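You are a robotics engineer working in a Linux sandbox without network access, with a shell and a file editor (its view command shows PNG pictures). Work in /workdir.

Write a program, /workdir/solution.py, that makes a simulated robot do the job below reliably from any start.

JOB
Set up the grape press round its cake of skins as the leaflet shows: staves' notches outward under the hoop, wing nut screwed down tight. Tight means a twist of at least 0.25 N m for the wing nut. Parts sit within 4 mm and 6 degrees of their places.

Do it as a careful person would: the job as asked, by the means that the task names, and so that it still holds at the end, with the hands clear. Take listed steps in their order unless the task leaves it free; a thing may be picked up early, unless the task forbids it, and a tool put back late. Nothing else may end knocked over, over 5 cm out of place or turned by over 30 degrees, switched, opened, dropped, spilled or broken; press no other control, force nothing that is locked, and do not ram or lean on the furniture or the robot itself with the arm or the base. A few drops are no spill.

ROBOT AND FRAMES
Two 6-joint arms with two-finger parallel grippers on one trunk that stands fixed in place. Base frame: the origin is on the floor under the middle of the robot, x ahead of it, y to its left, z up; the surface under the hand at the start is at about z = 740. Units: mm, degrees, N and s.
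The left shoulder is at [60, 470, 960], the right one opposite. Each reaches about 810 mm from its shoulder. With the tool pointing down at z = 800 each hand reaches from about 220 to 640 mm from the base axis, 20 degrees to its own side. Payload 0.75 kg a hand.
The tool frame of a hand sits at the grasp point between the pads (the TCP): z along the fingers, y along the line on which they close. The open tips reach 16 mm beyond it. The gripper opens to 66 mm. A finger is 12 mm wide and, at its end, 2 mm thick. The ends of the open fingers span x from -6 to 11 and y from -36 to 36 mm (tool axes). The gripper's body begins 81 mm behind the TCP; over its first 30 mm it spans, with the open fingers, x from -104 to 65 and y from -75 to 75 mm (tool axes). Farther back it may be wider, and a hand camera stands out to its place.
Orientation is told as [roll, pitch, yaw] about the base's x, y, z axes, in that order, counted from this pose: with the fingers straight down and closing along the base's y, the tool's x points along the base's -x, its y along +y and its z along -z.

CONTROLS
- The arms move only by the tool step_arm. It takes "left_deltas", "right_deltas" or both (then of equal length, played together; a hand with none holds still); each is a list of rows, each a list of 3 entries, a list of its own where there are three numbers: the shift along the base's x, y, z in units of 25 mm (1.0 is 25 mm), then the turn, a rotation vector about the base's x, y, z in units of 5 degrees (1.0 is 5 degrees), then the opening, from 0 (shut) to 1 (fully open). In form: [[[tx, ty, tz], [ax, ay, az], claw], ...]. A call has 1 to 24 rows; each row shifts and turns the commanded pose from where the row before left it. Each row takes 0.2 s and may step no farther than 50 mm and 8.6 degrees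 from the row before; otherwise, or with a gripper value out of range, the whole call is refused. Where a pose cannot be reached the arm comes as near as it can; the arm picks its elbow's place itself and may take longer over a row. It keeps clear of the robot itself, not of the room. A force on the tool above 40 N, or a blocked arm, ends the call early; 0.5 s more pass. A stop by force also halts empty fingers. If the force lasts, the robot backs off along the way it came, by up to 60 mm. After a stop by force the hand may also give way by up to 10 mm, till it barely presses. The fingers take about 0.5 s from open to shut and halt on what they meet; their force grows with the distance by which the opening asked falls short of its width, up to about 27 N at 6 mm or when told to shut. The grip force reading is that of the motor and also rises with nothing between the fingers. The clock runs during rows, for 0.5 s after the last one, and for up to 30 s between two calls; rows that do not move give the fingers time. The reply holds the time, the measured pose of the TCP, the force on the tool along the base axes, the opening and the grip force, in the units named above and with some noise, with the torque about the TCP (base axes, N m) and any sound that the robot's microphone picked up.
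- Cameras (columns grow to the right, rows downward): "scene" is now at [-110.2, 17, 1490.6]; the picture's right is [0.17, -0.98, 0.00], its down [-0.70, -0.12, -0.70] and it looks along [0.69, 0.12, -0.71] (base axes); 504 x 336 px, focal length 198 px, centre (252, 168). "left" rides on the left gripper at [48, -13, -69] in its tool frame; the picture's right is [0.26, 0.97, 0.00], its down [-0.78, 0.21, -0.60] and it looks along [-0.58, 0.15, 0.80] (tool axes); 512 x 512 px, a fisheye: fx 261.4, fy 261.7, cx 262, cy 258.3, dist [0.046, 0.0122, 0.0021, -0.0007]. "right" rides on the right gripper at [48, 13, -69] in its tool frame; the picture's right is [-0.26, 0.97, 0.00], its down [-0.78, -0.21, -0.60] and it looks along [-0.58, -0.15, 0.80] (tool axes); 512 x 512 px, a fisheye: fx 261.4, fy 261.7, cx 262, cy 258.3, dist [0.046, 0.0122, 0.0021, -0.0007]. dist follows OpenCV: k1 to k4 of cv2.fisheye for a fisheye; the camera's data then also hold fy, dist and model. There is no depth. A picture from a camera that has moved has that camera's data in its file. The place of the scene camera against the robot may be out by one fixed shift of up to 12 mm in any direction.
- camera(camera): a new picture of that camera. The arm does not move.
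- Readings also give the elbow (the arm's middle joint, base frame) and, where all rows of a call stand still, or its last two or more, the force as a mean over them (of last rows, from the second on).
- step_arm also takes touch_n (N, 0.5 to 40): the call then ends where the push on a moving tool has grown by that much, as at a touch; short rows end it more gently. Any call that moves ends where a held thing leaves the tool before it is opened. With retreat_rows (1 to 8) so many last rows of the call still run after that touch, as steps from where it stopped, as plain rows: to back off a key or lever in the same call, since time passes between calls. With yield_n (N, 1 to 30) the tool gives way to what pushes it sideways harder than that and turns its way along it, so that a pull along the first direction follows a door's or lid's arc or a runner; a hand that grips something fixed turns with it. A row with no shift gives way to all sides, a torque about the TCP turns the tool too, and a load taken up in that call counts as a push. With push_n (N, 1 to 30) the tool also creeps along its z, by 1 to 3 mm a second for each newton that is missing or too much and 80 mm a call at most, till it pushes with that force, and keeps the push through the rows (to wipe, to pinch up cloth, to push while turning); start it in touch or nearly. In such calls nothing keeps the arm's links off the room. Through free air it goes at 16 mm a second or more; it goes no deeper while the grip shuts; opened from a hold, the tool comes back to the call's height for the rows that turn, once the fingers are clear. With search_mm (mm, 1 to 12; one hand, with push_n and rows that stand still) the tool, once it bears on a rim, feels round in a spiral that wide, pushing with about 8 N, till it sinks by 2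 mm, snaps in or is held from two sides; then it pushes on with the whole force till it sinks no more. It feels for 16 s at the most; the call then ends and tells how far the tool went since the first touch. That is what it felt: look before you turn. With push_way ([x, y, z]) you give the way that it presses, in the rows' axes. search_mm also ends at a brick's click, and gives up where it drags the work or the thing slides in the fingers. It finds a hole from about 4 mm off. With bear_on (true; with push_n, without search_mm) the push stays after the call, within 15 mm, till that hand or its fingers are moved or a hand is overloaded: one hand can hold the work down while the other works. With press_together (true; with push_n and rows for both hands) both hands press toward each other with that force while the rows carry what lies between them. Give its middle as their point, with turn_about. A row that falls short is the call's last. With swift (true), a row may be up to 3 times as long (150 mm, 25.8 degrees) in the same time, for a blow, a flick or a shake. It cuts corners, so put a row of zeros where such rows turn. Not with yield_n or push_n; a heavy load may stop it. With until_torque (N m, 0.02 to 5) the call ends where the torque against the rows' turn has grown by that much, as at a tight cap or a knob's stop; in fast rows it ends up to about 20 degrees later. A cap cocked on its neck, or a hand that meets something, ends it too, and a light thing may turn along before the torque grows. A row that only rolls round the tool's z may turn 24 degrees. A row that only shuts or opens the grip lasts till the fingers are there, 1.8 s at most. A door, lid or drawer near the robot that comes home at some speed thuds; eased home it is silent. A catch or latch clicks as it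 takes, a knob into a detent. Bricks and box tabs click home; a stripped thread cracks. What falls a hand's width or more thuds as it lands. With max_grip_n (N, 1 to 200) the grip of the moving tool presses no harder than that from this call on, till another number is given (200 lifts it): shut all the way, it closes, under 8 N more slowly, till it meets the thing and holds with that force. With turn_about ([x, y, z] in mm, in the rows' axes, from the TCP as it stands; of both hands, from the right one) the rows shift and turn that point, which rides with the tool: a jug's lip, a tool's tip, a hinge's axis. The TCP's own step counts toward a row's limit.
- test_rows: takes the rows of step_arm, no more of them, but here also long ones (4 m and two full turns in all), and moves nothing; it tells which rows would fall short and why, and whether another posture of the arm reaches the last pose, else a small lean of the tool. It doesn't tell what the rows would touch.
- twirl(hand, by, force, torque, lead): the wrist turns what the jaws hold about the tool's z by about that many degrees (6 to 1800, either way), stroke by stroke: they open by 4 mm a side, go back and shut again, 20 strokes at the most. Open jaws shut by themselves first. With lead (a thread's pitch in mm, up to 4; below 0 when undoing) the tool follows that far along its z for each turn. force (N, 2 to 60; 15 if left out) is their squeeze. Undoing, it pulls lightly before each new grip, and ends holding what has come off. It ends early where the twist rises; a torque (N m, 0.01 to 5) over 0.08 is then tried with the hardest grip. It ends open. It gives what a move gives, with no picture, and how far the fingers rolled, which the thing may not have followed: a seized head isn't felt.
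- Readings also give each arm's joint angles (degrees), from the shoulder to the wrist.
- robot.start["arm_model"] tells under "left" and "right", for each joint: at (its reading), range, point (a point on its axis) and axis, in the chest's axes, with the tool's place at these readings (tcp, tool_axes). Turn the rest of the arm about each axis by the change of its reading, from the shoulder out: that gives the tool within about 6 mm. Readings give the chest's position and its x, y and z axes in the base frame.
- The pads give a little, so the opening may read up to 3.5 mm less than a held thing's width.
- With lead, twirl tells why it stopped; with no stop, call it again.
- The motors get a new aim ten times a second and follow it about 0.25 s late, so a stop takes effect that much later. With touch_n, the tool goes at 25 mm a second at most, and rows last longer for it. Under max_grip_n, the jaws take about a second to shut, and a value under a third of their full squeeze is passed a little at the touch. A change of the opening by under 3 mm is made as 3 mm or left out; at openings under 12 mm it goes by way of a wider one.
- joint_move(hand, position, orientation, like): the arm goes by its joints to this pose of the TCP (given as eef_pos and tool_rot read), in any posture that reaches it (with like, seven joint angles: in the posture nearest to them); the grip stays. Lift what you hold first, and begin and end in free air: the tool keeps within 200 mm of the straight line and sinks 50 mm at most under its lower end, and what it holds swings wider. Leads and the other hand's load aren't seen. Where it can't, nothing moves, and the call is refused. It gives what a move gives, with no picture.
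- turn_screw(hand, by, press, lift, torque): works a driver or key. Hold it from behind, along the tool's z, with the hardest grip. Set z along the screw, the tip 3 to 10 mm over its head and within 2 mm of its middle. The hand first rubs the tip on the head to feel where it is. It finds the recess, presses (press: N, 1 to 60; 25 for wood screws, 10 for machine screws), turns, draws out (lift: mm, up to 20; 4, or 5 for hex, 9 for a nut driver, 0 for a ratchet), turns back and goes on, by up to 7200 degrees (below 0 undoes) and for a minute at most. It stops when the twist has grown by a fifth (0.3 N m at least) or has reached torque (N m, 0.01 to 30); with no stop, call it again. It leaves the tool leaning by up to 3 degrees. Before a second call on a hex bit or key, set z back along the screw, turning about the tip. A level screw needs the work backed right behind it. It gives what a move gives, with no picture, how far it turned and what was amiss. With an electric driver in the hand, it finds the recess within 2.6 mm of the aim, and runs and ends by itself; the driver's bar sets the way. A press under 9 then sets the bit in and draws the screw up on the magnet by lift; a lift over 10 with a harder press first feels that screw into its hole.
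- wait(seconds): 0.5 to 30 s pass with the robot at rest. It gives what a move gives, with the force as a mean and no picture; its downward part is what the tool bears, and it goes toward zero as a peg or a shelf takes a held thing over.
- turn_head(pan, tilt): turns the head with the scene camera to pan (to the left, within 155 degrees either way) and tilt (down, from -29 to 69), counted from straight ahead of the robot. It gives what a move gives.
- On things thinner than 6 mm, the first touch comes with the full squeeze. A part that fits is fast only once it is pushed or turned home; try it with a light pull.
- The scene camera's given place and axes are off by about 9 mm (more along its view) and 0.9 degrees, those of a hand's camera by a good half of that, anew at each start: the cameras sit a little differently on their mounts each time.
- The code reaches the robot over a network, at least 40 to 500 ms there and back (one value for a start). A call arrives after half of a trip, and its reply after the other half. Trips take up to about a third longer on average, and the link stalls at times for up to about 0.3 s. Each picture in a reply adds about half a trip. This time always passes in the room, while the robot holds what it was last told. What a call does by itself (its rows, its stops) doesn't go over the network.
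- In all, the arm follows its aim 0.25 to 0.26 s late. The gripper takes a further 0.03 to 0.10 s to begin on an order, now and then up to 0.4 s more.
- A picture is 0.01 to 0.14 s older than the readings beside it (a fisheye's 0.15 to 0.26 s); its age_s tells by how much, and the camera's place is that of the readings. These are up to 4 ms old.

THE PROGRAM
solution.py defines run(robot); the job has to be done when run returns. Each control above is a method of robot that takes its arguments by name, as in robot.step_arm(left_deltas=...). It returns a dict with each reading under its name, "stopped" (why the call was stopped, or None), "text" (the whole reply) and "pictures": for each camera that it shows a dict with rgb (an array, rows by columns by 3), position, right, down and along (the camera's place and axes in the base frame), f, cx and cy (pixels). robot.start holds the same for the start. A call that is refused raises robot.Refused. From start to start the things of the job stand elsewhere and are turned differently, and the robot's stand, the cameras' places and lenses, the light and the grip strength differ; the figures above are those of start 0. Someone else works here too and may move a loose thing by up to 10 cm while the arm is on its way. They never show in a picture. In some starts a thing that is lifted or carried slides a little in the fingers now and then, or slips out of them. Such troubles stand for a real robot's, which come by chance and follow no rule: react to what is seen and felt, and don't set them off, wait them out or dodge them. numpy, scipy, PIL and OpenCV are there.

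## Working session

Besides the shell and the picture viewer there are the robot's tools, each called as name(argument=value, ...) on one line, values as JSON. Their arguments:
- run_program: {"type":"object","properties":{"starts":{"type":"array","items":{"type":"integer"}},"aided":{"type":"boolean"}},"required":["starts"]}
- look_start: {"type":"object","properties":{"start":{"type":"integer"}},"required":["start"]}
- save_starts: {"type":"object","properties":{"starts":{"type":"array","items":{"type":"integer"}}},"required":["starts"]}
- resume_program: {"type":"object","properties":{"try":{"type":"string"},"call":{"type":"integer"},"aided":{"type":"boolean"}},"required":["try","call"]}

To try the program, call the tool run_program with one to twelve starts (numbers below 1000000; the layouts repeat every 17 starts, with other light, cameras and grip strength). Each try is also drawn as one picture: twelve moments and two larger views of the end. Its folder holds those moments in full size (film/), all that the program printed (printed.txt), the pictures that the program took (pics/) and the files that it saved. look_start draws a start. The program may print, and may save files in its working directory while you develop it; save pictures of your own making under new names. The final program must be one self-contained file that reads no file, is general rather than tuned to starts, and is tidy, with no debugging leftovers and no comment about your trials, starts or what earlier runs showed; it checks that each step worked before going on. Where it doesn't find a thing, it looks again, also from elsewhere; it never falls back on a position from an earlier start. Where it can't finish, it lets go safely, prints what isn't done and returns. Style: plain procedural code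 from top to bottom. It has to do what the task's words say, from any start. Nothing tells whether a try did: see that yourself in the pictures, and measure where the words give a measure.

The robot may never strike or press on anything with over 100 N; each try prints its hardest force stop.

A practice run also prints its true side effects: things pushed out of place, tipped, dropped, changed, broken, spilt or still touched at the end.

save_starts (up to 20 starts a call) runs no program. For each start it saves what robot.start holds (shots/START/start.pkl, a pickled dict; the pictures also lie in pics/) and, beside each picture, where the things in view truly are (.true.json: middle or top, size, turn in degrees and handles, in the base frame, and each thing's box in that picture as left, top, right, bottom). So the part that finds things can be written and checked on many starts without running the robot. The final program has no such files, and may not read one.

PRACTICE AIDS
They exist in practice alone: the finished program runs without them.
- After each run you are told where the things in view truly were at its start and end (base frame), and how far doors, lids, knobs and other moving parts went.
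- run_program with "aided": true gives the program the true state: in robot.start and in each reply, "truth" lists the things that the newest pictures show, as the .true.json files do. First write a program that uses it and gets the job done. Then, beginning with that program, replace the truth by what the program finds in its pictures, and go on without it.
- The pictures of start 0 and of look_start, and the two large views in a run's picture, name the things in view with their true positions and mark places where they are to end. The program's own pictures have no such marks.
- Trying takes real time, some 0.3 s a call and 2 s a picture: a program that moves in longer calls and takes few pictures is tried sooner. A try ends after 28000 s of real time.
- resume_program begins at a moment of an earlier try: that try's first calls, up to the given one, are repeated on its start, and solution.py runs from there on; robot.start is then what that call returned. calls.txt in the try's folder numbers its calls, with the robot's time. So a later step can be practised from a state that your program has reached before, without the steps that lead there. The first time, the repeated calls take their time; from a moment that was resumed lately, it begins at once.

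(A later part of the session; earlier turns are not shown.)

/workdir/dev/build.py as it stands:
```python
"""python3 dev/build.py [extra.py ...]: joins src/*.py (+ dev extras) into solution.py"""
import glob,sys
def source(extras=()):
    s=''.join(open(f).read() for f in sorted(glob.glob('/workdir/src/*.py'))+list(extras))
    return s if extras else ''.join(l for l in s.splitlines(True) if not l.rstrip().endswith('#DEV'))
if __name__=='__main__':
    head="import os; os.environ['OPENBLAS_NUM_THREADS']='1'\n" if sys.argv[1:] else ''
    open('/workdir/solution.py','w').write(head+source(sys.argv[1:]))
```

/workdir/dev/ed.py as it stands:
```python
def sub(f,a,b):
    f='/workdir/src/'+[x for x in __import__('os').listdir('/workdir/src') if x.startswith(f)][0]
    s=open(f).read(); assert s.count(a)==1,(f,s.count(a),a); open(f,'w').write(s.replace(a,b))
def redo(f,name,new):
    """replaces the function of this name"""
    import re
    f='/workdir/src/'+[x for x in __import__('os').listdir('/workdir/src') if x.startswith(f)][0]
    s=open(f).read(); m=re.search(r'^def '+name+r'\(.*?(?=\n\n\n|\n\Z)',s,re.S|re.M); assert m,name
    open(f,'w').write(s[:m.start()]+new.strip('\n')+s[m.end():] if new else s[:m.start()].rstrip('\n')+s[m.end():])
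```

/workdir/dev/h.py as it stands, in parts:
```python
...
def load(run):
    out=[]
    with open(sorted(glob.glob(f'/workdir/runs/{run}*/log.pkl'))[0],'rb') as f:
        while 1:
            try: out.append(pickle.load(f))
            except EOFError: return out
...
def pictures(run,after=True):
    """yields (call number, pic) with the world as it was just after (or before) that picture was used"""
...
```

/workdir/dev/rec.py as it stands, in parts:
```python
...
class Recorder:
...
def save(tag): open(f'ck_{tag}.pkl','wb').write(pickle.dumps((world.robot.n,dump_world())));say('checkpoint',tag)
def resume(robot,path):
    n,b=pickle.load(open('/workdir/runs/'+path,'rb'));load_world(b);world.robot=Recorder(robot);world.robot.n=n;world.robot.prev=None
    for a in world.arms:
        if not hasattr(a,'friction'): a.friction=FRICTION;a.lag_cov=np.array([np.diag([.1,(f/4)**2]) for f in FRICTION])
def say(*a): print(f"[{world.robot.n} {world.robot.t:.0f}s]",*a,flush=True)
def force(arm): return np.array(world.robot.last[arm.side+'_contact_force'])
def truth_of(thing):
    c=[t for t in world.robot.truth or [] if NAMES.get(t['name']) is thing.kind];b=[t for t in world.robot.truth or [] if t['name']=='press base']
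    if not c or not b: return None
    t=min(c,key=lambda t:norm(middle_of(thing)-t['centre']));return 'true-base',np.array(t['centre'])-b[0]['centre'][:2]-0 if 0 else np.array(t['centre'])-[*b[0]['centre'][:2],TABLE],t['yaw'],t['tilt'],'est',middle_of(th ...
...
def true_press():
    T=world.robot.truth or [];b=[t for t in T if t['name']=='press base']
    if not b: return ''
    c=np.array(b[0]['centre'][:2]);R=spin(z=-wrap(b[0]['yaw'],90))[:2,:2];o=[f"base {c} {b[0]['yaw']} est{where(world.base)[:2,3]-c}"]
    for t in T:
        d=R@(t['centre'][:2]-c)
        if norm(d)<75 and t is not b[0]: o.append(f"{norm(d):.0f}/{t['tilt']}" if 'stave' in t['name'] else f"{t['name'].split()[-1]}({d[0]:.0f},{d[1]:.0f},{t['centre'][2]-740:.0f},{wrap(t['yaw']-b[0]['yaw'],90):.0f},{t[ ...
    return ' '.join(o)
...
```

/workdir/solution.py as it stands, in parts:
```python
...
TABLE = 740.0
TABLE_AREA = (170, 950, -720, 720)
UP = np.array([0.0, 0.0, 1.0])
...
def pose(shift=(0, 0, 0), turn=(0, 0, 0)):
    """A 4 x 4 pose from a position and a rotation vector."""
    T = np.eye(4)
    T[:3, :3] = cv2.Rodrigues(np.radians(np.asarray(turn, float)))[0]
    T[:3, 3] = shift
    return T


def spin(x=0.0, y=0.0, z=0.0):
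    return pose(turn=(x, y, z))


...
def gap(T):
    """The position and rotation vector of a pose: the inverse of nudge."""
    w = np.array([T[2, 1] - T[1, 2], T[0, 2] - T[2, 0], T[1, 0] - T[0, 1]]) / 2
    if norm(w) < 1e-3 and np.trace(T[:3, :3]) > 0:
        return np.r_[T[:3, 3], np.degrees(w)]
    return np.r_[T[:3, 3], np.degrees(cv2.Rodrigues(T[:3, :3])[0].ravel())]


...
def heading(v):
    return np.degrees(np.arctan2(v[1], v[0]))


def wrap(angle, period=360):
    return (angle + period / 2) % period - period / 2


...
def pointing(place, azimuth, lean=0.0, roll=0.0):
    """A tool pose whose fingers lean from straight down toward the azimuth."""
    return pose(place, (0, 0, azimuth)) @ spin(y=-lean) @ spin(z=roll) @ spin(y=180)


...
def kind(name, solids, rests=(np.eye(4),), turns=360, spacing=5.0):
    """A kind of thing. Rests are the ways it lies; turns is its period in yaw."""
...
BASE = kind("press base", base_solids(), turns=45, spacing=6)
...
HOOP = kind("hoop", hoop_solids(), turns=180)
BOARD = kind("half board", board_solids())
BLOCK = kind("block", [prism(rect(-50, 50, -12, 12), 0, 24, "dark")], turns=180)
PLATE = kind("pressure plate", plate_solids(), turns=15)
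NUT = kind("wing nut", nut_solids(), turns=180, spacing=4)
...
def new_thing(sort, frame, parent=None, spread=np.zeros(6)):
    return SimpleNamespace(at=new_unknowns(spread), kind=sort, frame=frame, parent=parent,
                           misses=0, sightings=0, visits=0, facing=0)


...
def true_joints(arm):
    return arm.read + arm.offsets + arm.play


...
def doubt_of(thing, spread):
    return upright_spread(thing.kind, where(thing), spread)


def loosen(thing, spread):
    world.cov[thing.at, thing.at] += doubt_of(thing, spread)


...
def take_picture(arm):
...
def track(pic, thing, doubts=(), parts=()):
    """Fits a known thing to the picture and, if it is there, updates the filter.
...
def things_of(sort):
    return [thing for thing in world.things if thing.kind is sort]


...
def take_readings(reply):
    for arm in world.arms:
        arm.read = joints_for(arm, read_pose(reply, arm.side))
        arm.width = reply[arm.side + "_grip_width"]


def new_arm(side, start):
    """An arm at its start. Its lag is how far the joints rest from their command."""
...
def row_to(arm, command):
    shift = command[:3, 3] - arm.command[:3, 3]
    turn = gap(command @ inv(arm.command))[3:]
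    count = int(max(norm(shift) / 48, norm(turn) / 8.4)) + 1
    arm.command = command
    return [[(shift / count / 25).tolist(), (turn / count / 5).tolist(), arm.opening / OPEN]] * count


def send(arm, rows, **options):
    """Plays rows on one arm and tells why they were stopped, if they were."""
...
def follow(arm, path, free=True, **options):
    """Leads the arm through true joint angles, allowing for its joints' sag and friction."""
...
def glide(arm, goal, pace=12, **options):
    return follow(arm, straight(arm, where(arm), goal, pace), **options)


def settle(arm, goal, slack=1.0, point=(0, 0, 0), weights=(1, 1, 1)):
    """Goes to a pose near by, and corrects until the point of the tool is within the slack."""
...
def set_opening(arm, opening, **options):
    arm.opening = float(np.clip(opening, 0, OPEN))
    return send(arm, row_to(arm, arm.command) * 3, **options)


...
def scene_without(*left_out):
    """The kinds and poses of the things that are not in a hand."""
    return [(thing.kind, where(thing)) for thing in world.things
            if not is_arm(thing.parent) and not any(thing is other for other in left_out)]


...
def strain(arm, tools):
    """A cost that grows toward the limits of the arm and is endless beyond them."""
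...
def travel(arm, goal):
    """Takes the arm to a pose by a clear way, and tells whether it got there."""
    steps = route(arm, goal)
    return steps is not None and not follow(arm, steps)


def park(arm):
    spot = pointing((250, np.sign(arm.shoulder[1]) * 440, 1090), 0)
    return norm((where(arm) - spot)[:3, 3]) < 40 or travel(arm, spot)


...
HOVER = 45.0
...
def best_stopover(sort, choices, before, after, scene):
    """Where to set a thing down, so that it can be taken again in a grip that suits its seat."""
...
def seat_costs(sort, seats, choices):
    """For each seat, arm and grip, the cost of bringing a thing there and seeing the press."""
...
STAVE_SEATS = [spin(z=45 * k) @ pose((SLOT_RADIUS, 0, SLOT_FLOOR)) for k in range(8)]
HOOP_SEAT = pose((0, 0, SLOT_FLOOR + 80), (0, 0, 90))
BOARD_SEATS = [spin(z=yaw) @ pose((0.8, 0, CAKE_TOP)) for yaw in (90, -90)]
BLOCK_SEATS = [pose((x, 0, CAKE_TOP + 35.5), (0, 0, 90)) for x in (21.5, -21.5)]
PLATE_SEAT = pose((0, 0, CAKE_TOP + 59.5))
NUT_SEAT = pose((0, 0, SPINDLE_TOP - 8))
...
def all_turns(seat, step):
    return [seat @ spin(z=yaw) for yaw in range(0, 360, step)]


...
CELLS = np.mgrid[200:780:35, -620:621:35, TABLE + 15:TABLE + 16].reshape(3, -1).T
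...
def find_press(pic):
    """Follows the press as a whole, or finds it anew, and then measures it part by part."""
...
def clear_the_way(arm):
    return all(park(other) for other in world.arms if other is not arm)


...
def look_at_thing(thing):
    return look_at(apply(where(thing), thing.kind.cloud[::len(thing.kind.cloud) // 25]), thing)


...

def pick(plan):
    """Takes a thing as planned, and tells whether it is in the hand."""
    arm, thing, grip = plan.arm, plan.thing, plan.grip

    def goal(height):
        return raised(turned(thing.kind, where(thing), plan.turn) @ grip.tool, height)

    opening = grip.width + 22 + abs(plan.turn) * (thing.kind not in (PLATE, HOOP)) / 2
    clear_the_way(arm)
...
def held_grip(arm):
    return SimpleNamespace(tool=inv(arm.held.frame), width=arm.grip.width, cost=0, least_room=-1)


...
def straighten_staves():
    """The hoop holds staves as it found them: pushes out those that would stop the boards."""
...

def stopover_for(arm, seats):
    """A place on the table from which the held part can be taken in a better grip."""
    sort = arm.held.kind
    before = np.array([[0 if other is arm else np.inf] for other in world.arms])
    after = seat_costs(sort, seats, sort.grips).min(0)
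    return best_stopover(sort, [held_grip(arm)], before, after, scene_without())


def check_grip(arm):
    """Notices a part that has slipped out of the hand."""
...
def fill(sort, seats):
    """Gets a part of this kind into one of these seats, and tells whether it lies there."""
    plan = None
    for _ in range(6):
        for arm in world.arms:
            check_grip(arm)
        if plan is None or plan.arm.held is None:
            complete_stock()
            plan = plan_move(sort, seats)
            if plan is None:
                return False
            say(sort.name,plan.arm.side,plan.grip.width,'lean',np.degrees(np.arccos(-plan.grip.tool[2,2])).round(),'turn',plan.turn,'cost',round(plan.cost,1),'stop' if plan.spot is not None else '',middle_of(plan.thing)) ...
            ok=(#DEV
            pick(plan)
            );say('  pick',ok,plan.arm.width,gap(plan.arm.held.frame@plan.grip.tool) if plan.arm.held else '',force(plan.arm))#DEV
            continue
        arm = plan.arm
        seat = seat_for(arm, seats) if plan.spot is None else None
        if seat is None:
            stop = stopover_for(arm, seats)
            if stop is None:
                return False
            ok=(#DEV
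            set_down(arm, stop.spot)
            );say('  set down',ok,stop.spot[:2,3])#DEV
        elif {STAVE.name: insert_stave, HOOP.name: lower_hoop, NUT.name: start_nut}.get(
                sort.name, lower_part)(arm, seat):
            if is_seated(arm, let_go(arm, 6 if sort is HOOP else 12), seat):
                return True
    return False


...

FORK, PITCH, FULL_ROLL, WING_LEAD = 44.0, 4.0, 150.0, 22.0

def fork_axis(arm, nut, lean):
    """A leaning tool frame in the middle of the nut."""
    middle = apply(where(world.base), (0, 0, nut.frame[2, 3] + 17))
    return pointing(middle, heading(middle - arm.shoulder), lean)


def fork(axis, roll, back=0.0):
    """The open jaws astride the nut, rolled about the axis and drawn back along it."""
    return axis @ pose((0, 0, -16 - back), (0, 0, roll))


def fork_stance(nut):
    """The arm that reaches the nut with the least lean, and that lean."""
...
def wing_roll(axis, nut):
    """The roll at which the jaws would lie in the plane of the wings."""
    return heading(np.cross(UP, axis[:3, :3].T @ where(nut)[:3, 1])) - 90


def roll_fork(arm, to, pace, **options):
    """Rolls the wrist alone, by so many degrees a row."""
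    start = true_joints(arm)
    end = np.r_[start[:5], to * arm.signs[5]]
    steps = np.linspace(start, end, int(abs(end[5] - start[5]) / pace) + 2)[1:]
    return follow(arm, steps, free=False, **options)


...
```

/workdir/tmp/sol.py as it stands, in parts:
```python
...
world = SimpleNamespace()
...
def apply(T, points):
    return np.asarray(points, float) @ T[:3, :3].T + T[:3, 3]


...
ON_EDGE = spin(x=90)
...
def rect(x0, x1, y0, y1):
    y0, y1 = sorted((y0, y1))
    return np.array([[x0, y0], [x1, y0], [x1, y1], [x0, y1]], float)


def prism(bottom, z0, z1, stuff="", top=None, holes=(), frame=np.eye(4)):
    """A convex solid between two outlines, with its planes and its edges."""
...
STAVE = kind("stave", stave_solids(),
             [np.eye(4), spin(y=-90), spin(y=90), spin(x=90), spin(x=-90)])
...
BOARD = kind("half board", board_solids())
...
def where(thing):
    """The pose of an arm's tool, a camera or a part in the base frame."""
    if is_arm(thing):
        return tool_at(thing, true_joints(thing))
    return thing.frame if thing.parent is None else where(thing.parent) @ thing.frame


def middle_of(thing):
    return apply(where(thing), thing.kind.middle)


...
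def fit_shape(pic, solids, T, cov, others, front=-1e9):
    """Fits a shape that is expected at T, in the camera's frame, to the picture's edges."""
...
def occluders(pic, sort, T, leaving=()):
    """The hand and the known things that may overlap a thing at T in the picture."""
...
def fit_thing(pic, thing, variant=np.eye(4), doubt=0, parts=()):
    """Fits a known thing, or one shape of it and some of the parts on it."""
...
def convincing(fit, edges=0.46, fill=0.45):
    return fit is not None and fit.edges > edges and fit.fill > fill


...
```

```bash
cd /workdir/dev; cat > cal.py <<'E'
from h import *
def stave(d):
    neck = [[-6+d, 79-d], [1-d, 79-d], [1-d, 94], [-2.7-d, 102-d], [-6+d, 102-d]]
    return [prism(rect(-6+d, 6-d, -19+d, 19-d), d, 79-d, "oak"), prism(neck, -19+d, 19-d, "oak", frame=ON_EDGE)]
def board(d):
    arc = np.linspace(-1, 1, 17) * np.arccos((0.9+d) / 52.5)
    notch = prism(rect(0.9, 9.3+d, -9.3-d, 9.3+d), 0, 13)
    return [prism((52.5-d) * np.c_[np.cos(arc), np.sin(arc)], d, 13-d, "pine", holes=[notch]),prism(rect(19+d, 33-d, -40+d, 40-d), 13-d, 35.5-d, "pine"),
            prism(rect(19+d, 33-d, 35.7+d, 40-d), 35.5-d, 41-d, "pine"),prism(rect(19+d, 33-d, -35.7-d, -40+d), 35.5-d, 41-d, "pine")]
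for run,sort,mk,c,name in (('023',STAVE,stave,(0,0,51),'oak stave'),('028',BOARD,board,(26.7,0,20.5),'half board')):
  R={};k=0
  for n,get in pictures(run):
    k+=1
    if sort is STAVE and k%2: continue
    pic=get();b=world.base;t=pic.arm.held
    if not t or t.kind is not sort or norm(middle_of(t)-middle_of(b))>110: continue
    f0=fit_thing(pic,b,doubt=np.diag([1,1,1,.1,.1,.1]))
    if not convincing(f0): continue
    tr=min([x for x in world.robot.truth if x['name']==name],key=lambda x:norm(middle_of(t)-x['centre']))
    tb=[x for x in world.robot.truth if x['name']=='press base'][0]['centre']
    cam=inv(where(pic.camera))
    for d in (0,.25,.5):
        f=fit_shape(pic,mk(d),cam@where(t),np.diag([4,4,4,1,1,1.]),occluders(pic,sort,where(t),[t]))
        if f is None: continue
        e=where(b)[:3,:3]@apply(inv(f0.view)@f.view,c)+[*tb[:2],740]-tr['centre'];w=apply(where(t),c)-where(pic.camera)[:3,3]
        R.setdefault(d,[]).append([e@w/norm(w),e[2],norm(e[:2]),100*f.edges])
  for d in R: print(name,d,len(R[d]),'along view, z, xy, edges',np.median(R[d],0),np.std(R[d],0))
E
python3 cal.py
```

```text
oak stave 0 5 along view, z, xy, edges [-0.6  1.4  1.1 71.6] [0.8 0.7 0.4 4.5]
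oak stave 0.25 5 along view, z, xy, edges [-3.5  3.9  1.2 64.6] [3.6 4.2 0.6 8.9]
oak stave 0.5 5 along view, z, xy, edges [-5.7  5.1  2.6 49.7] [3.7 3.9 0.8 9.6]
half board 0 9 along view, z, xy, edges [ 0.3  0.2  1.  66.7] [1.4 1.4 1.  2.5]
half board 0.25 9 along view, z, xy, edges [-0.7  1.1  1.2 69.7] [1.3 1.4 0.8 3. ]
half board 0.5 9 along view, z, xy, edges [-1.9  1.9  1.9 68.2] [1.4 1.4 0.9 3.4]
```

```bash
cd /workdir/dev; cat > /workdir/tmp/e.py <<'E'
import sys; sys.path.insert(0,'/workdir/dev')
from ed import *
sub('b','''BLOCK = kind("block", [prism(rect(-50, 50, -12, 12), 0, 24, "dark")], turns=180)''','''BLOCK = kind("block", [prism(rect(-49.6, 49.6, -11.55, 11.55), 0.4, 23.6, "dark")], turns=180)
BLOCK.rests = [np.eye(4)]''')
sub('k','44.0, 4.0, 150.0','44.0, 2.0, 150.0')
E
python3 /workdir/tmp/e.py
cat > t6.py <<'E'
def torque(arm): return np.array(world.robot.last[arm.side+'_ft_torque'])
def stroke_test():
    nut=things_of(NUT)[0];arm,lean=fork_stance(nut);say(arm.side,lean)
    clear_the_way(arm);set_opening(arm,FORK)
    for k in range(17):
        axis=fork_axis(arm,nut,lean);entry=wrap(wing_roll(axis,nut)-90+65,180)-65
        if k==0: say(travel(arm,fork(axis,entry,45)))
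        else: roll_fork(arm,entry,8)
        pic=take_picture(arm);find_press(pic);ok=track(pic,nut,[doubt_of(nut,[.3,.3,1,.3,.3,15])])
        axis=fork_axis(arm,nut,lean);entry=wrap(wing_roll(axis,nut)-90+65,180)-65
        if k>9: say(k,'entry',round(entry),ok,gap(nut.frame),truth_of(nut)[1:3])
        settle(arm,fork(axis,entry),1.5,(0,0,16))
        if nut.frame[2,3]>181.3:
            st=roll_fork(arm,FULL_ROLL,8)
        else:
            if not hasattr(world,'near'): world.near=1;save('near')
            for r in np.arange(entry+60,FULL_ROLL,12):
                st=roll_fork(arm,r,3);tz=torque(arm)@where(arm)[:3,2]
                say('  ',round(r),st or '',round(true_joints(arm)[5]*arm.signs[5],1),'tz',round(tz,2),force(arm),truth_of(nut)[2],true_press().split(' est')[0][5:])
                if abs(tz)>0.5: break
        got=true_joints(arm)[5]*arm.signs[5]
        turn=max(got+WING_LEAD-entry-90,0)
        nut.frame=pose((0,0,-turn*PITCH/360),(0,0,-turn))@nut.frame;loosen(nut,[0,0,.3,0,0,8])
        tz=torque(arm)@where(arm)[:3,2]
        roll_fork(arm,got-45,8);glide(arm,where(arm)@pose((0,0,-45)))
        if abs(tz)>0.5: break
    say(true_press())
def run(robot):
    resume(robot,'030_start19/ck_nut.pkl')
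    stroke_test()
E
cd ..; python3 dev/build.py dev/rec.py dev/t6.py; python3 -c "import ast;ast.parse(open('solution.py').read())"
```

```text
(no output)
```

resume_program(try="030_start19", call=617, aided=true)

```text
start 19: the program ran to its end; ended at 1341 s after 140 calls; force stops 0; side effects: none; picture: runs/031_start19/film.png
truly, at the start (base frame, mm): press base middle [367.0, -8.0, 840.0], turned -94.0 degrees; oak stave middle [545.0, 164.0, 791.0], turned -133.0 degrees; oak stave middle [364.0, 379.0, 791.0], turned 102.0 degrees; oak stave middle [529.0, 265.0, 791.0], turned -96.0 degrees; oak stave middle [452.0, 421.0, 791.0], turned 55.0 degrees; oak stave middle [223.0, -50.0, 791.0], turned 30.0 degrees; oak stave middle [425.0, 127.0, 791.0], turned 91.0 degrees; oak stave middle [456.0, 266.0, 791.0], turned -121.0 degrees; oak stave middle [445.0, 198.0, 791.0], turned 122.0 degrees; iron hoop middle [272.0, -273.0, 749.0], turned -86.0 degrees; half board middle [431.0, -173.0, 760.0], turned -83.0 degrees; dark block middle [536.0, -280.0, 752.0], turned -68.0 degrees; half board middle [451.0, -391.0, 760.0], turned 1.0 degrees; dark block middle [305.0, -527.0, 752.0], turned -48.0 degrees; pressure plate middle [559.0, -530.0, 750.0], turned 104.0 degrees; wing nut middle [538.0, -134.0, 757.0], turned -96.0 degrees
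truly, at the end (base frame, mm): press base middle [376.0, -11.0, 840.0], turned -95.0 degrees; oak stave middle [329.0, -51.0, 817.0], turned -140.0 degrees; oak stave middle [371.0, -72.0, 817.0], turned -95.0 degrees; oak stave middle [337.0, 35.0, 817.0], turned 130.0 degrees; oak stave middle [381.0, 49.0, 817.0], turned 85.0 degrees; oak stave middle [437.0, -16.0, 817.0], turned -5.0 degrees; oak stave middle [422.0, 28.0, 817.0], turned 40.0 degrees; oak stave middle [315.0, -6.0, 817.0], turned 175.0 degrees; oak stave middle [416.0, -57.0, 817.0], turned -50.0 degrees; iron hoop middle [376.0, -12.0, 855.0], turned 85.0 degrees; half board middle [372.0, -40.0, 860.0], turned -95.0 degrees; dark block middle [396.0, -16.0, 888.0], turned 84.0 degrees; half board middle [376.0, 16.0, 860.0], turned 85.0 degrees; dark block middle [355.0, -13.0, 888.0], turned -95.0 degrees; pressure plate middle [375.0, -12.0, 910.0], turned 117.0 degrees; wing nut middle [376.0, -11.0, 937.0], turned -143.0 degrees
[617 0s] right 8
[619 1052s] True
[720 1268s] 10 entry -87 True [  0.   -0.  182.9   0.    0.  -32.9] (array([  0.,   0., 199.]), -37.0)
[730 1289s] 11 entry -88 True [ -0.    0.  182.   -0.    0.  147.5] (array([  0.,   0., 198.]), 143.0)
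[741 1312s] 12 entry -94 True [  0.   -0.  181.    0.    0.  -26.5] (array([  0.,   0., 197.]), -31.0)
[744 1316s] checkpoint near
[745 1321s]    -34  -33.6 tz -0.02 [4.8 7.1 1.4] -38.0 [376. -11.] -95.0
[746 1323s]    -22  -21.9 tz -0.09 [ 2.1  2.5 -1.3] -50.0 [376. -11.] -95.0
[747 1324s]    -10  -9.6 tz -0.05 [ 4.6  5.6 -0.2] -63.0 [376. -11.] -95.0
[748 1326s]    2  2.2 tz -0.09 [ 4.1  5.7 -0.8] -72.0 [376. -11.] -95.0
[749 1328s]    14  14.4 tz -0.07 [ 3.   3.1 -1.5] -83.0 [376. -11.] -95.0
[750 1329s]    26  26.4 tz -0.07 [ 1.6  0.8 -1.6] -94.0 [376. -11.] -95.0
[751 1331s]    38  38.9 tz -0.07 [ 0.3  0.8 -1.8] -104.0 [376. -11.] -95.0
[752 1332s]    50  50.7 tz -0.04 [ 3.7  2.4 -0.3] -113.0 [376. -11.] -95.0
[753 1334s]    62  62.7 tz -0.05 [-0.9 -3.4 -3.2] -124.0 [376. -11.] -95.0
[754 1336s]    74  73.0 tz -0.34 [ 2.4  0.8 -1.1] -134.0 [376. -11.] -95.0
[755 1337s]    86  82.8 tz -0.71 [ 1.4 -1.  -5.1] -143.0 [376. -11.] -95.0
[757 1341s] base [376. -11.] -95.0 est[-2.6 -0.5] 62/0 61/0 60/0 60/0 61/0 60/0 61/0 61/0 hoop(0,-1,115,0,0) board(-1,-29,120,0,0) block(20,-3,148,-1,0) board(-2,27,120,0,0) block(-21,-4,148,0,0) plate(-1,-1,170,32,0) nut(0,0,197,42,0)
```

```bash
cd /workdir/dev; python3 - <<'E'
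from h import *
import collections,re
for run in ('030','031','023'):
  C=collections.Counter()
  for name,k,r in load(run):
    if name=='world': n=k['n'];continue
    if name=='step_arm':
        if run=='031' and n+1==755: print({k:v for k,v in r.items() if k not in('truth','text','pictures')}.keys());print(r['text'][:330])
        for l in r['text'].split('\n'):
            if re.search('sound|hear|click|thud|crack',l): C[l[:80]]+=1;print(run,n+1,l[:100])
E
```

```text
dict_keys(['stopped', 'time', 'left_eef_pos', 'left_tool_rot', 'left_contact_force', 'left_ft_torque', 'left_grip_width', 'left_gripper_force', 'left_joint angles', 'left_elbow', 'right_eef_pos', 'right_tool_rot', 'right_contact_force', 'right_ft_torque', 'right_grip_width', 'right_gripper_force', 'right_joint angles', 'right_elbow', "right joints allow a turn about the tool's z of", 'chest position', 'chest axes', 'head pan, tilt'])
time: 1337.3
left_eef_pos: [247.4, 437.4, 1089.0]
left_tool_rot: [-0.6, -1.8, 1.8]
left_contact_force: [0.5, -0.1, -0.6]
left_ft_torque: [0.01, -0.01, -0.03]
left_grip_width: 66.1
left_gripper_force: 0.0
left_joint angles: [9.6, -32.9, 0.0, 114.4, 0.3, 96.7, 11.3]
left_elbow: [-51.0, 489.0, 1244.0]
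right_eef_pos: [373.9, -15.2, 
```

```bash
cd /workdir/dev; cat > ../src/k_nut.py <<'E'


# ------------------------------------------------------------------ screwing the nut down

# The spindle is too far off for an upright tool, so the open jaws work as a leaning fork.
FORK, PITCH, FULL_ROLL, WING_LEAD, TIGHT = 44.0, 2.0, 150.0, 22.0, 0.46


def fork_axis(arm, nut, lean):
    """A leaning tool frame in the middle of the nut."""
    middle = apply(where(world.base), (0, 0, nut.frame[2, 3] + 17))
    return pointing(middle, heading(middle - arm.shoulder), lean)


def fork(axis, roll, back=0.0):
    """The open jaws astride the nut, rolled about the axis and drawn back along it."""
    return axis @ pose((0, 0, -16 - back), (0, 0, roll))


def fork_stance(nut):
    """The arm that reaches the nut with the least lean, and that lean."""
    for lean in range(0, 46, 2):
        for arm in world.arms:
            axis = fork_axis(arm, nut, lean)
            if max(strain(arm, fork(axis, 0, back)) for back in (0, HOVER)) < 1.0:
                return arm, lean
    return None, None


def entry_roll(axis, nut):
    """The roll that puts the jaws midway between the wings, with a long stroke ahead."""
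    return wrap(heading(np.cross(UP, axis[:3, :3].T @ where(nut)[:3, 1])) + 65, 180) - 65


def wrist_roll(arm):
    return true_joints(arm)[5] * arm.signs[5]


def roll_wrist(arm, to, pace, **options):
    """Rolls the wrist alone, by so many degrees a row."""
    start = true_joints(arm)
    count = int(abs(to - wrist_roll(arm)) / pace) + 2
    steps = np.linspace(start, np.r_[start[:5], to * arm.signs[5]], count)[1:]
    return follow(arm, steps, free=False, **options)


def twist_of(arm):
    """The torque with which the hand turns something clockwise."""
    return -np.dot(world.reply[arm.side + "_ft_torque"], where(arm)[:3, 2])


def thread_left(nut):
    return nut.frame[2, 3] - PLATE_SEAT[2, 3] - 20


def see_nut(arm, nut):
    pic = take_picture(arm)
    return find_press(pic) and track(pic, nut, [doubt_of(nut, [0.3, 0.3, 1.5, 0.3, 0.3, 20])] * 2)


def stroke(arm, nut, axis):
    """Gives the nut up to half a turn, draws the fork back, and tells the twist reached."""
    entry, twist = entry_roll(axis, nut), 0.0
    settle(arm, fork(axis, entry), 1.5, (0, 0, 16))
    if norm((where(arm) - fork(axis, entry))[:3, 3]) < 3.5:
        if roll_wrist(arm, FULL_ROLL, 8 if thread_left(nut) > 2.5 else 3, until_torque=0.2):
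            for _ in range(10):
                twist = twist_of(arm)
                say('    twist',round(twist,2),round(wrist_roll(arm),1),force(arm))#DEV
                if twist >= TIGHT or wrist_roll(arm) > FULL_ROLL + 12:
                    break
                send(arm, row_to(arm, arm.command @ spin(z=2)) + row_to(arm, arm.command) * 2)
        turn = max(wrist_roll(arm) + WING_LEAD - entry - 90, 0)
        nut.frame = pose((0, 0, -turn * PITCH / 360), (0, 0, -turn)) @ nut.frame
        loosen(nut, [0, 0, 0.3, 0, 0, 8])
        roll_wrist(arm, max(wrist_roll(arm) - 55, entry), 8)
    glide(arm, where(arm) @ pose((0, 0, -HOVER)))
    return twist


def screw_down(nut):
    """Turns the nut by its wings, stroke by stroke, until it is tight on the plate."""
    arm, lean = fork_stance(nut)
    if arm is None or not clear_the_way(arm):
        return False
    set_opening(arm, FORK)
    twist = 0.0
    for _ in range(28):
        axis = fork_axis(arm, nut, lean)
        if not (travel(arm, fork(axis, entry_roll(axis, nut), HOVER)) and see_nut(arm, nut)):
            say('  nut not seen')#DEV
            look_at_thing(nut)
            set_opening(arm, FORK)
        elif twist >= TIGHT and thread_left(nut) < 1.8:
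            say('  tight',arm.side,lean,round(thread_left(nut),1))#DEV
            return True
        else:
            twist = stroke(arm, nut, fork_axis(arm, nut, lean))
    return False
E
cat > ../src/z_run.py <<'E'


# ------------------------------------------------------------------ the job

def begin(robot):
    world.robot, world.cov, world.things = robot, np.zeros((0, 0)), []
    world.edge_votes, world.table_edge = 0, TABLE_AREA[0]
    world.unseen = np.ones(len(CELLS), bool)
    world.dice = np.random.default_rng(0)
    world.arms = [new_arm(side, robot.start) for side in ("left", "right")]
    take_readings(robot.start)
    world.base = new_thing(BASE, pose((450, 0, TABLE)), None, [150, 150, 0.3, 0.1, 0.1, 20])
    world.things.append(world.base)


def fit_staves():
    farthest_first = sorted(STAVE_SEATS, key=lambda seat: -(where(world.base) @ seat)[0, 3])
    return all(fill(STAVE, [seat]) for seat in farthest_first)


def fit_hoop():
    if not fill(HOOP, all_turns(HOOP_SEAT, 180)):
        return False
    straighten_staves()
    return True


def fit_boards():
    return all(fill(BOARD, [seat]) for seat in BOARD_SEATS)


def fit_blocks():
    return all(fill(BLOCK, all_turns(seat, 180)) for seat in BLOCK_SEATS)


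def fit_plate():
    return fill(PLATE, all_turns(PLATE_SEAT, 20))


def fit_nut():
    return fill(NUT, all_turns(NUT_SEAT, 20))


def tighten_nut():
    return screw_down(things_of(NUT)[0])


def clear_hands():
    """Sets down whatever is still held, and takes both hands away from the press."""
    for arm in world.arms:
        for _ in range(3):
            check_grip(arm)
            stop = arm.held and stopover_for(arm, None)
            if stop:
                set_down(arm, stop.spot)
        park(arm)


def run(robot):
    begin(robot)
    steps = [("finding the parts", first_look), ("the staves", fit_staves), ("the hoop", fit_hoop),
             ("the boards", fit_boards), ("the blocks", fit_blocks), ("the plate", fit_plate),
             ("starting the nut", fit_nut), ("tightening the nut", tighten_nut)]
    try:
        while steps and steps[0][1]():
            steps.pop(0)
    except robot.Refused as refusal:
        print("The robot refused a move:", refusal)
    clear_hands()
    print("Not done: " + ", ".join(name for name, _ in steps) if steps else "The press is set up.")
E
cat > /workdir/tmp/e.py <<'E'
import sys; sys.path.insert(0,'/workdir/dev')
from ed import *
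redo('j','stopover_for','''
def stopover_for(arm, seats):
    """A place on the table for the held part; with seats, one that gives a better grip for them."""
    sort = arm.held.kind
    before = np.array([[0 if other is arm else np.inf] for other in world.arms])
    after = seat_costs(sort, seats, sort.grips).min(0) if seats else np.zeros((2, len(sort.grips)))
    return best_stopover(sort, [held_grip(arm)], before, after, scene_without())
''')
sub('j','''    plan = None
    for _ in range(6):''','''    plan = None
    for _ in range(12):''')
sub('j','''            ok=(#DEV
            pick(plan)
            );say('  pick',ok,plan.arm.width,gap(plan.arm.held.frame@plan.grip.tool) if plan.arm.held else '',force(plan.arm))#DEV''','''            pick(plan)''')
sub('j','''            ok=(#DEV
            set_down(arm, stop.spot)
            );say('  set down',ok,stop.spot[:2,3])#DEV''','''            set_down(arm, stop.spot)''')
E
python3 /workdir/tmp/e.py
cat > full.py <<'E'
import traceback
_run,_fill,_pick,_set_down=run,fill,pick,set_down
def pick(plan):
    ok=_pick(plan);say('  pick',ok,plan.arm.width,gap(plan.arm.held.frame@plan.grip.tool) if plan.arm.held else '');return ok
def set_down(arm,spot):
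    ok=_set_down(arm,spot);say('  set down',ok,spot[:2,3]);return ok
def fill(sort,seats):
    save(sort.name.split()[-1]+str(sum(t.parent is world.base for t in things_of(sort))))
    ok=_fill(sort,seats)
    if not ok: say('FAILED',sort.name)
    return ok
def run(robot):
    robot=Recorder(robot);robot.prev=None;t0=time.time();so=sys.stdout;sys.stdout=open('out.txt','w')
    try: _run(robot)
    except Exception: traceback.print_exc(file=sys.stdout)
    say(true_press());say('real',round(time.time()-t0),'cpu',round(time.process_time()));sys.stdout=so
    print(''.join(open('out.txt').readlines()[-3:])[-500:])
E
cd ..; python3 dev/build.py dev/rec.py dev/full.py; python3 -c "import ast;ast.parse(open('solution.py').read())"; cat dev/pl.py
```

```text
from h import *
L0=load('012_start17')[0][2]
def setup(n,shift=(0,0,0)):
    truth,edge,B,found=pickle.load(open(f'tmp/lay{n}.pkl','rb'));begin(SimpleNamespace(start=L0));world.table_edge=edge
    for t in truth:
        k=NAMES.get(t['name'])
        if k is BASE: world.base.frame=pose((*t['centre'][:2],TABLE),(0,0,wrap(t['yaw'],90)));continue
        if k is None or k is RACK: continue
        R=spin(z=t['yaw'])@(spin(y=-90) if t['centre'][2]<750 and k is STAVE else np.eye(4))
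        T=pose(t['centre'])@R@pose(-k.middle);T[2,3]=round(T[2,3]) if k is STAVE else TABLE
        world.things.append(new_thing(k,T))
    for name,T in found:
        if name in ('leaflet','rack','jug'): world.things.append(new_thing(KINDS[name],T))
    world.base.frame=moved(world.base.frame,shift)
def desc(g): return f"{g.width:.0f}/{np.degrees(np.arccos(-g.tool[2,2])):.0f}"
def fill(sort,seats):
    out=''
    for _ in range(3):
        p=plan_move(sort,seats)
        if p is None:
            a=seat_costs(sort,seats,sort.grips).min()
            return out+('NOSEAT' if a==np.inf else 'NOPICK')
        out+=f"{p.arm.side[0]}{desc(p.grip)}"+(f"t{p.turn}" if p.turn and sort is not PLATE else '')
        if p.spot is None:
            c=seat_costs(sort,seats,[p.grip])[:,p.side,0];p.thing.frame,p.thing.parent=seats[c.argmin()],world.base
            return out+f"={p.cost:.0f}"
        p.thing.frame=p.spot;out+='>'
    return out+'LOOP'
if __name__=='__main__':
  for n in map(int,sys.argv[1:]):
    setup(n);t0=time.time()
    o=[f"{k}:"+fill(STAVE,[STAVE_SEATS[k]]) for k in (0,1,7,2,6,3,5,4)]
    o+=['|',fill(HOOP,all_turns(HOOP_SEAT,180))]+['|']+[fill(BOARD,[s]) for s in BOARD_SEATS]+['|']+[fill(BLOCK,all_turns(s,180)) for s in BLOCK_SEATS]+['|',fill(PLATE,all_turns(PLATE_SEAT,20)),fill(NUT,all_turns(NUT_SEAT,20))]
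    print(n,where(world.base)[:2,3],' '.join(o),f"{time.time()-t0:.0f}s",flush=True)
```

run_program(starts=[17,18,20,21], aided=true)

```text
start 17: the program ran to its end; ended at 651 s after 319 calls; force stops 0; side effects: none; picture: runs/032_start17/film.png
truly, at the start (base frame, mm): press base middle [419.0, 3.0, 840.0], turned -100.0 degrees; oak stave middle [609.0, 217.0, 791.0], turned -164.0 degrees; oak stave middle [596.0, 80.0, 791.0], turned -170.0 degrees; oak stave middle [418.0, 432.0, 791.0], turned -111.0 degrees; oak stave middle [359.0, 499.0, 791.0], turned -89.0 degrees; oak stave middle [639.0, -93.0, 791.0], turned 100.0 degrees; oak stave middle [609.0, 300.0, 791.0], turned 114.0 degrees; oak stave middle [512.0, 182.0, 791.0], turned 172.0 degrees; oak stave middle [559.0, 172.0, 791.0], turned -29.0 degrees; iron hoop middle [336.0, -242.0, 749.0], turned 84.0 degrees; half board middle [566.0, -164.0, 760.0], turned -99.0 degrees; dark block middle [526.0, -312.0, 752.0], turned -29.0 degrees; half board middle [635.0, -330.0, 760.0], turned -1.0 degrees; dark block middle [470.0, -478.0, 752.0], turned 54.0 degrees; pressure plate middle [369.0, -408.0, 750.0], turned -166.0 degrees; wing nut middle [516.0, 256.0, 757.0], turned -6.0 degrees
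truly, at the end (base frame, mm): press base middle [419.0, 3.0, 840.0], turned -100.0 degrees; oak stave middle [408.0, -57.0, 817.0], turned -100.0 degrees; oak stave middle [369.0, -32.0, 817.0], turned -145.0 degrees; oak stave middle [454.0, -47.0, 817.0], turned -55.0 degrees; oak stave middle [470.0, 38.0, 817.0], turned 35.0 degrees; oak stave middle [384.0, 53.0, 817.0], turned 125.0 degrees; oak stave middle [479.0, -8.0, 817.0], turned -10.0 degrees; oak stave middle [567.0, 174.0, 746.0], turned 172.0 degrees; oak stave middle [430.0, 63.0, 817.0], turned 80.0 degrees; iron hoop middle [336.0, -242.0, 749.0], turned 84.0 degrees; half board middle [566.0, -164.0, 760.0], turned -99.0 degrees; dark block middle [526.0, -312.0, 752.0], turned -29.0 degrees; half board middle [635.0, -330.0, 760.0], turned -1.0 degrees; dark block middle [470.0, -478.0, 752.0], turned 54.0 degrees; pressure plate middle [369.0, -408.0, 750.0], turned -166.0 degrees; wing nut middle [516.0, 256.0, 757.0], turned -6.0 degrees
Not done: the staves, the hoop, the boards, the blocks, the plate, starting the nut, tightening the nut
[319 651s] base [419.   3.] -100.0 est[ -3.5 -10.3] 61/0 61/0 61/0 62/0 61/0 61/0 61/0
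[319 651s] real 671 cpu 115

start 18: the program ran to its end; ended at 1531 s after 803 calls; force stops 0; side effects: none; picture: runs/032_start18/film.png
truly, at the start (base frame, mm): press base middle [451.0, -44.0, 840.0], turned -88.0 degrees; oak stave middle [339.0, 393.0, 791.0], turned 7.0 degrees; oak stave middle [614.0, -9.0, 791.0], turned 152.0 degrees; oak stave middle [309.0, 28.0, 791.0], turned -65.0 degrees; oak stave middle [620.0, 179.0, 791.0], turned 109.0 degrees; oak stave middle [565.0, 423.0, 791.0], turned 65.0 degrees; oak stave middle [630.0, 345.0, 791.0], turned 169.0 degrees; oak stave middle [311.0, 215.0, 791.0], turned 173.0 degrees; oak stave middle [596.0, 137.0, 791.0], turned 111.0 degrees; iron hoop middle [359.0, -289.0, 749.0], turned -88.0 degrees; half board middle [632.0, -275.0, 760.0], turned -70.0 degrees; dark block middle [540.0, -399.0, 752.0], turned -35.0 degrees; half board middle [665.0, -403.0, 760.0], turned 58.0 degrees; dark block middle [419.0, -475.0, 752.0], turned 173.0 degrees; pressure plate middle [459.0, -569.0, 750.0], turned 38.0 degrees; wing nut middle [624.0, 254.0, 757.0], turned -125.0 degrees
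truly, at the end (base frame, mm): press base middle [451.0, -45.0, 840.0], turned -89.0 degrees; oak stave middle [494.0, -88.0, 817.0], turned -44.0 degrees; oak stave middle [390.0, -46.0, 817.0], turned -179.0 degrees; oak stave middle [512.0, -45.0, 817.0], turned 1.0 degrees; oak stave middle [407.0, -2.0, 817.0], turned 136.0 degrees; oak stave middle [452.0, -106.0, 817.0], turned -89.0 degrees; oak stave middle [408.0, -89.0, 817.0], turned -134.0 degrees; oak stave middle [493.0, -2.0, 817.0], turned 46.0 degrees; oak stave middle [450.0, 15.0, 817.0], turned 91.0 degrees; iron hoop middle [450.0, -46.0, 855.0], turned 92.0 degrees; half board middle [450.0, -73.0, 860.0], turned -89.0 degrees; dark block middle [471.0, -45.0, 888.0], turned 90.0 degrees; half board middle [450.0, -18.0, 860.0], turned 91.0 degrees; dark block middle [429.0, -46.0, 888.0], turned -90.0 degrees; pressure plate middle [451.0, -46.0, 910.0], turned 36.0 degrees; wing nut middle [451.0, -45.0, 937.0], turned 124.0 degrees
The press is set up.
[803 1531s] base [451. -45.] -89.0 est[1.8 6. ] 61/0 61/0 61/0 62/0 61/0 62/0 60/0 60/0 hoop(-1,-1,115,1,0) board(-1,-28,120,0,0) block(20,-0,148,-1,0) board(-1,27,120,0,0) block(-22,-1,148,-1,0) plate(-0,-1,170,35,0) nut(0,0,197,33,0)
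[803 1531s] real 1715 cpu 175

start 20: the program ran to its end; ended at 679 s after 301 calls; force stops 0; side effects: none; picture: runs/032_start20/film.png
truly, at the start (base frame, mm): press base middle [474.0, -27.0, 840.0], turned -89.0 degrees; oak stave middle [488.0, 141.0, 791.0], turned 60.0 degrees; oak stave middle [324.0, -63.0, 791.0], turned -15.0 degrees; oak stave middle [484.0, 201.0, 791.0], turned -40.0 degrees; oak stave middle [304.0, 12.0, 791.0], turned 0.0 degrees; oak stave middle [490.0, 331.0, 791.0], turned -16.0 degrees; oak stave middle [527.0, 259.0, 791.0], turned 78.0 degrees; oak stave middle [316.0, 383.0, 791.0], turned 26.0 degrees; oak stave middle [391.0, 395.0, 791.0], turned 50.0 degrees; iron hoop middle [309.0, -257.0, 749.0], turned -94.0 degrees; half board middle [531.0, -184.0, 760.0], turned -102.0 degrees; dark block middle [534.0, -461.0, 752.0], turned -2.0 degrees; half board middle [482.0, -293.0, 760.0], turned 112.0 degrees; dark block middle [341.0, -489.0, 752.0], turned -40.0 degrees; pressure plate middle [434.0, -392.0, 750.0], turned -3.0 degrees; wing nut middle [593.0, 170.0, 757.0], turned -77.0 degrees
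truly, at the end (base frame, mm): press base middle [474.0, -27.0, 840.0], turned -89.0 degrees; oak stave middle [473.0, 34.0, 817.0], turned 91.0 degrees; oak stave middle [516.0, 17.0, 817.0], turned 46.0 degrees; oak stave middle [475.0, -88.0, 817.0], turned -89.0 degrees; oak stave middle [518.0, -69.0, 817.0], turned -44.0 degrees; oak stave middle [535.0, -26.0, 817.0], turned 1.0 degrees; oak stave middle [535.0, 129.0, 759.0], turned 110.0 degrees; oak stave middle [432.0, -70.0, 817.0], turned -134.0 degrees; oak stave middle [430.0, 16.0, 817.0], turned 136.0 degrees; iron hoop middle [309.0, -257.0, 749.0], turned -94.0 degrees; half board middle [531.0, -184.0, 760.0], turned -102.0 degrees; dark block middle [534.0, -461.0, 752.0], turned -2.0 degrees; half board middle [482.0, -293.0, 760.0], turned 112.0 degrees; dark block middle [341.0, -489.0, 752.0], turned -40.0 degrees; pressure plate middle [434.0, -392.0, 750.0], turned -3.0 degrees; wing nut middle [593.0, 170.0, 757.0], turned -77.0 degrees
Not done: the staves, the hoop, the boards, the blocks, the plate, starting the nut, tightening the nut
[301 679s] base [474. -27.] -89.0 est[ 5.7 -0.3] 61/0 61/0 61/0 61/0 61/0 60/0 62/0
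[301 679s] real 685 cpu 106

start 21: the program ran to its end; ended at 593 s after 294 calls; force stops 0; side effects: none; picture: runs/032_start21/film.png
truly, at the start (base frame, mm): press base middle [500.0, -39.0, 840.0], turned 80.0 degrees; oak stave middle [323.0, 92.0, 791.0], turned -153.0 degrees; oak stave middle [400.0, 113.0, 791.0], turned 60.0 degrees; oak stave middle [519.0, 335.0, 791.0], turned -25.0 degrees; oak stave middle [411.0, 439.0, 791.0], turned -169.0 degrees; oak stave middle [452.0, 367.0, 791.0], turned 86.0 degrees; oak stave middle [511.0, 216.0, 791.0], turned 175.0 degrees; oak stave middle [319.0, 389.0, 791.0], turned 159.0 degrees; oak stave middle [648.0, 127.0, 791.0], turned 63.0 degrees; iron hoop middle [385.0, -287.0, 749.0], turned -87.0 degrees; half board middle [606.0, -224.0, 760.0], turned -86.0 degrees; dark block middle [505.0, -333.0, 752.0], turned 87.0 degrees; half board middle [614.0, -323.0, 760.0], turned -67.0 degrees; dark block middle [599.0, -432.0, 752.0], turned -138.0 degrees; pressure plate middle [423.0, -488.0, 750.0], turned -9.0 degrees; wing nut middle [619.0, 194.0, 757.0], turned -107.0 degrees
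truly, at the end (base frame, mm): press base middle [500.0, -39.0, 840.0], turned 80.0 degrees; oak stave middle [560.0, -50.0, 817.0], turned -11.0 degrees; oak stave middle [534.0, -89.0, 817.0], turned -55.0 degrees; oak stave middle [511.0, 21.0, 817.0], turned 80.0 degrees; oak stave middle [351.0, 64.0, 791.0], turned 140.0 degrees; oak stave middle [452.0, 367.0, 791.0], turned 86.0 degrees; oak stave middle [511.0, 216.0, 791.0], turned 175.0 degrees; oak stave middle [550.0, -4.0, 817.0], turned 35.0 degrees; oak stave middle [648.0, 127.0, 791.0], turned 63.0 degrees; iron hoop middle [385.0, -287.0, 749.0], turned -87.0 degrees; half board middle [606.0, -224.0, 760.0], turned -86.0 degrees; dark block middle [505.0, -333.0, 752.0], turned 87.0 degrees; half board middle [614.0, -323.0, 760.0], turned -67.0 degrees; dark block middle [599.0, -432.0, 752.0], turned -138.0 degrees; pressure plate middle [423.0, -488.0, 750.0], turned -9.0 degrees; wing nut middle [619.0, 194.0, 757.0], turned -107.0 degrees
Not done: the staves, the hoop, the boards, the blocks, the plate, starting the nut, tightening the nut
[294 593s] base [500. -39.] 80.0 est[ 2.9 -4.6] 61/0 60/0 61/0 61/0
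[294 593s] real 664 cpu 146
```

```bash
cd /workdir; for s in 17 20 21; do echo == $s; grep -v checkpoint runs/032_start$s/out.txt | grep -v "seated?" | tail -n 16 | head -n 13 | cut -c1-190; done
```

```text
== 17
[204 439s]   entry -1 1 [-0.8  4.  12.7] [-1.   1.2  9.4] [-0.7 -1.6  8.6] [ 2.8 -3.  -1.1] felt 2.2 True [-0.4  1.8  1.7]
[207 443s] stave left 7 lean 50.0 turn 0 cost 2.9  [609.1 204.  790.8]
[222 463s]   pick True 5.7 [ 0.6  0.1 -0.5 -0.6 -0.7  0.3]
[232 487s]   entry 1 1 [-0.4 -5.6 12. ] [ 0.5  0.4 11. ] [-0.5  2.2  6.1] [ 2.5 -7.5 -2.7] felt 4.3 True [ 0.1 -1.1  3.4]
[235 491s] stave right 7 lean 40.0 turn 0 cost 3.3  [ 633.6 -108.2  791. ]
[254 523s]   pick True 5.7 [-0.6 -0.3 -1.6 -0.4  0.3  0. ]
[265 548s]   entry -1 1 [-0.   4.7 14.9] [ 0.4  0.1 11. ] [ 0.6 -1.8  7.4] [ 1.6  6.3 -2.3] felt 6.4 True [0.6 2.  5.2]
[268 552s] stave left 7 lean 30.0 turn 0 cost 2.6  [511.3 170.3 791.1]
[275 570s]   pick False 28.9 
[281 583s] stave left 7 lean 40.0 turn 0 cost 5.4  [593.5  66.6 791. ]
[301 605s]   pick True 5.7 [-1.5  0.2 -0.7 -0.6 -1.8 -0.1]
[314 633s]   entry 1 1 [-1.6 -3.4 11.4] [-1.2  2.1 11.4] [-0.   3.9 10.8] [ 4.2 -6.9 -1.6] felt 4.1 True [-0.  -1.4  2.6]
[317 637s] FAILED stave
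== 20
[186 443s] stave left 7 lean 30.0 turn 0 cost 3.1  [494.2 140.6 791.1]
[201 473s]   pick True 5.9 [-0.1  0.2 -0.7 -0.1  0.1 -0. ]
[212 496s]   entry -1 1 [-0.9  6.4 13.2] [-0.   1.2 10.5] [1.9 0.6 6.1] [-0.9  1.4  1.5] felt 1.9 True [-0.3  1.2  1.5]
[215 502s] stave left 7 lean 40.0 turn 0 cost 3.3  [321.3 383.9 791. ]
[233 531s]   pick True 5.9 [ 0.1  0.4 -0.3 -0.   0.1 -0.5]
[244 560s]   entry 1 1 [-0.7 -4.3 12.8] [-0.6  0.2  9.4] [0.1 2.2 6.4] [ 4.8 -7.8 -2.3] felt 1.9 True [-0.2 -1.3  1.2]
[247 565s] stave left 38 lean 30.0 turn 0 cost 6.4  [532.6 259.8 791. ]
[261 588s]   pick True 37.0 [17.3 -0.2 30.1 -0.2  0.3 -1.9]
[262 592s]   LOST
[270 609s] stave left 38 lean 30.0 turn 0 cost 6.4  [396.9 395.3 791. ]
[283 630s]   pick True 37.0 [ 0.6  0.2 -0.9  0.2 -0.2  0.1]
[296 660s]   entry 1 1 [-0.6 -7.  12.1] [ 0.1 -1.9 10.2] [1.  0.1 8. ] [-2.4  4.1 -0.3] felt 2.4 True [ 0.6 -0.2  2.3]
[299 664s] FAILED stave
== 21
[258 520s]   set down False [323.  60.]
[260 525s]   set down False [323.  60.]
[262 529s]   set down False [323.  60.]
[264 533s]   set down False [323.  60.]
[266 537s]   set down False [323.  60.]
[268 541s]   set down False [323.  60.]
[270 545s]   set down False [323.  60.]
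[272 549s]   set down False [323.  60.]
[274 554s]   set down False [323.  60.]
[276 558s]   set down False [323.  60.]
[276 558s] FAILED stave
[289 582s]   before release [-0.1 -0.3  1.9 -0.1  0.   0.1] [ 3.9 -6.  -2.3]
[292 586s]   set down True [353.  60.]
```

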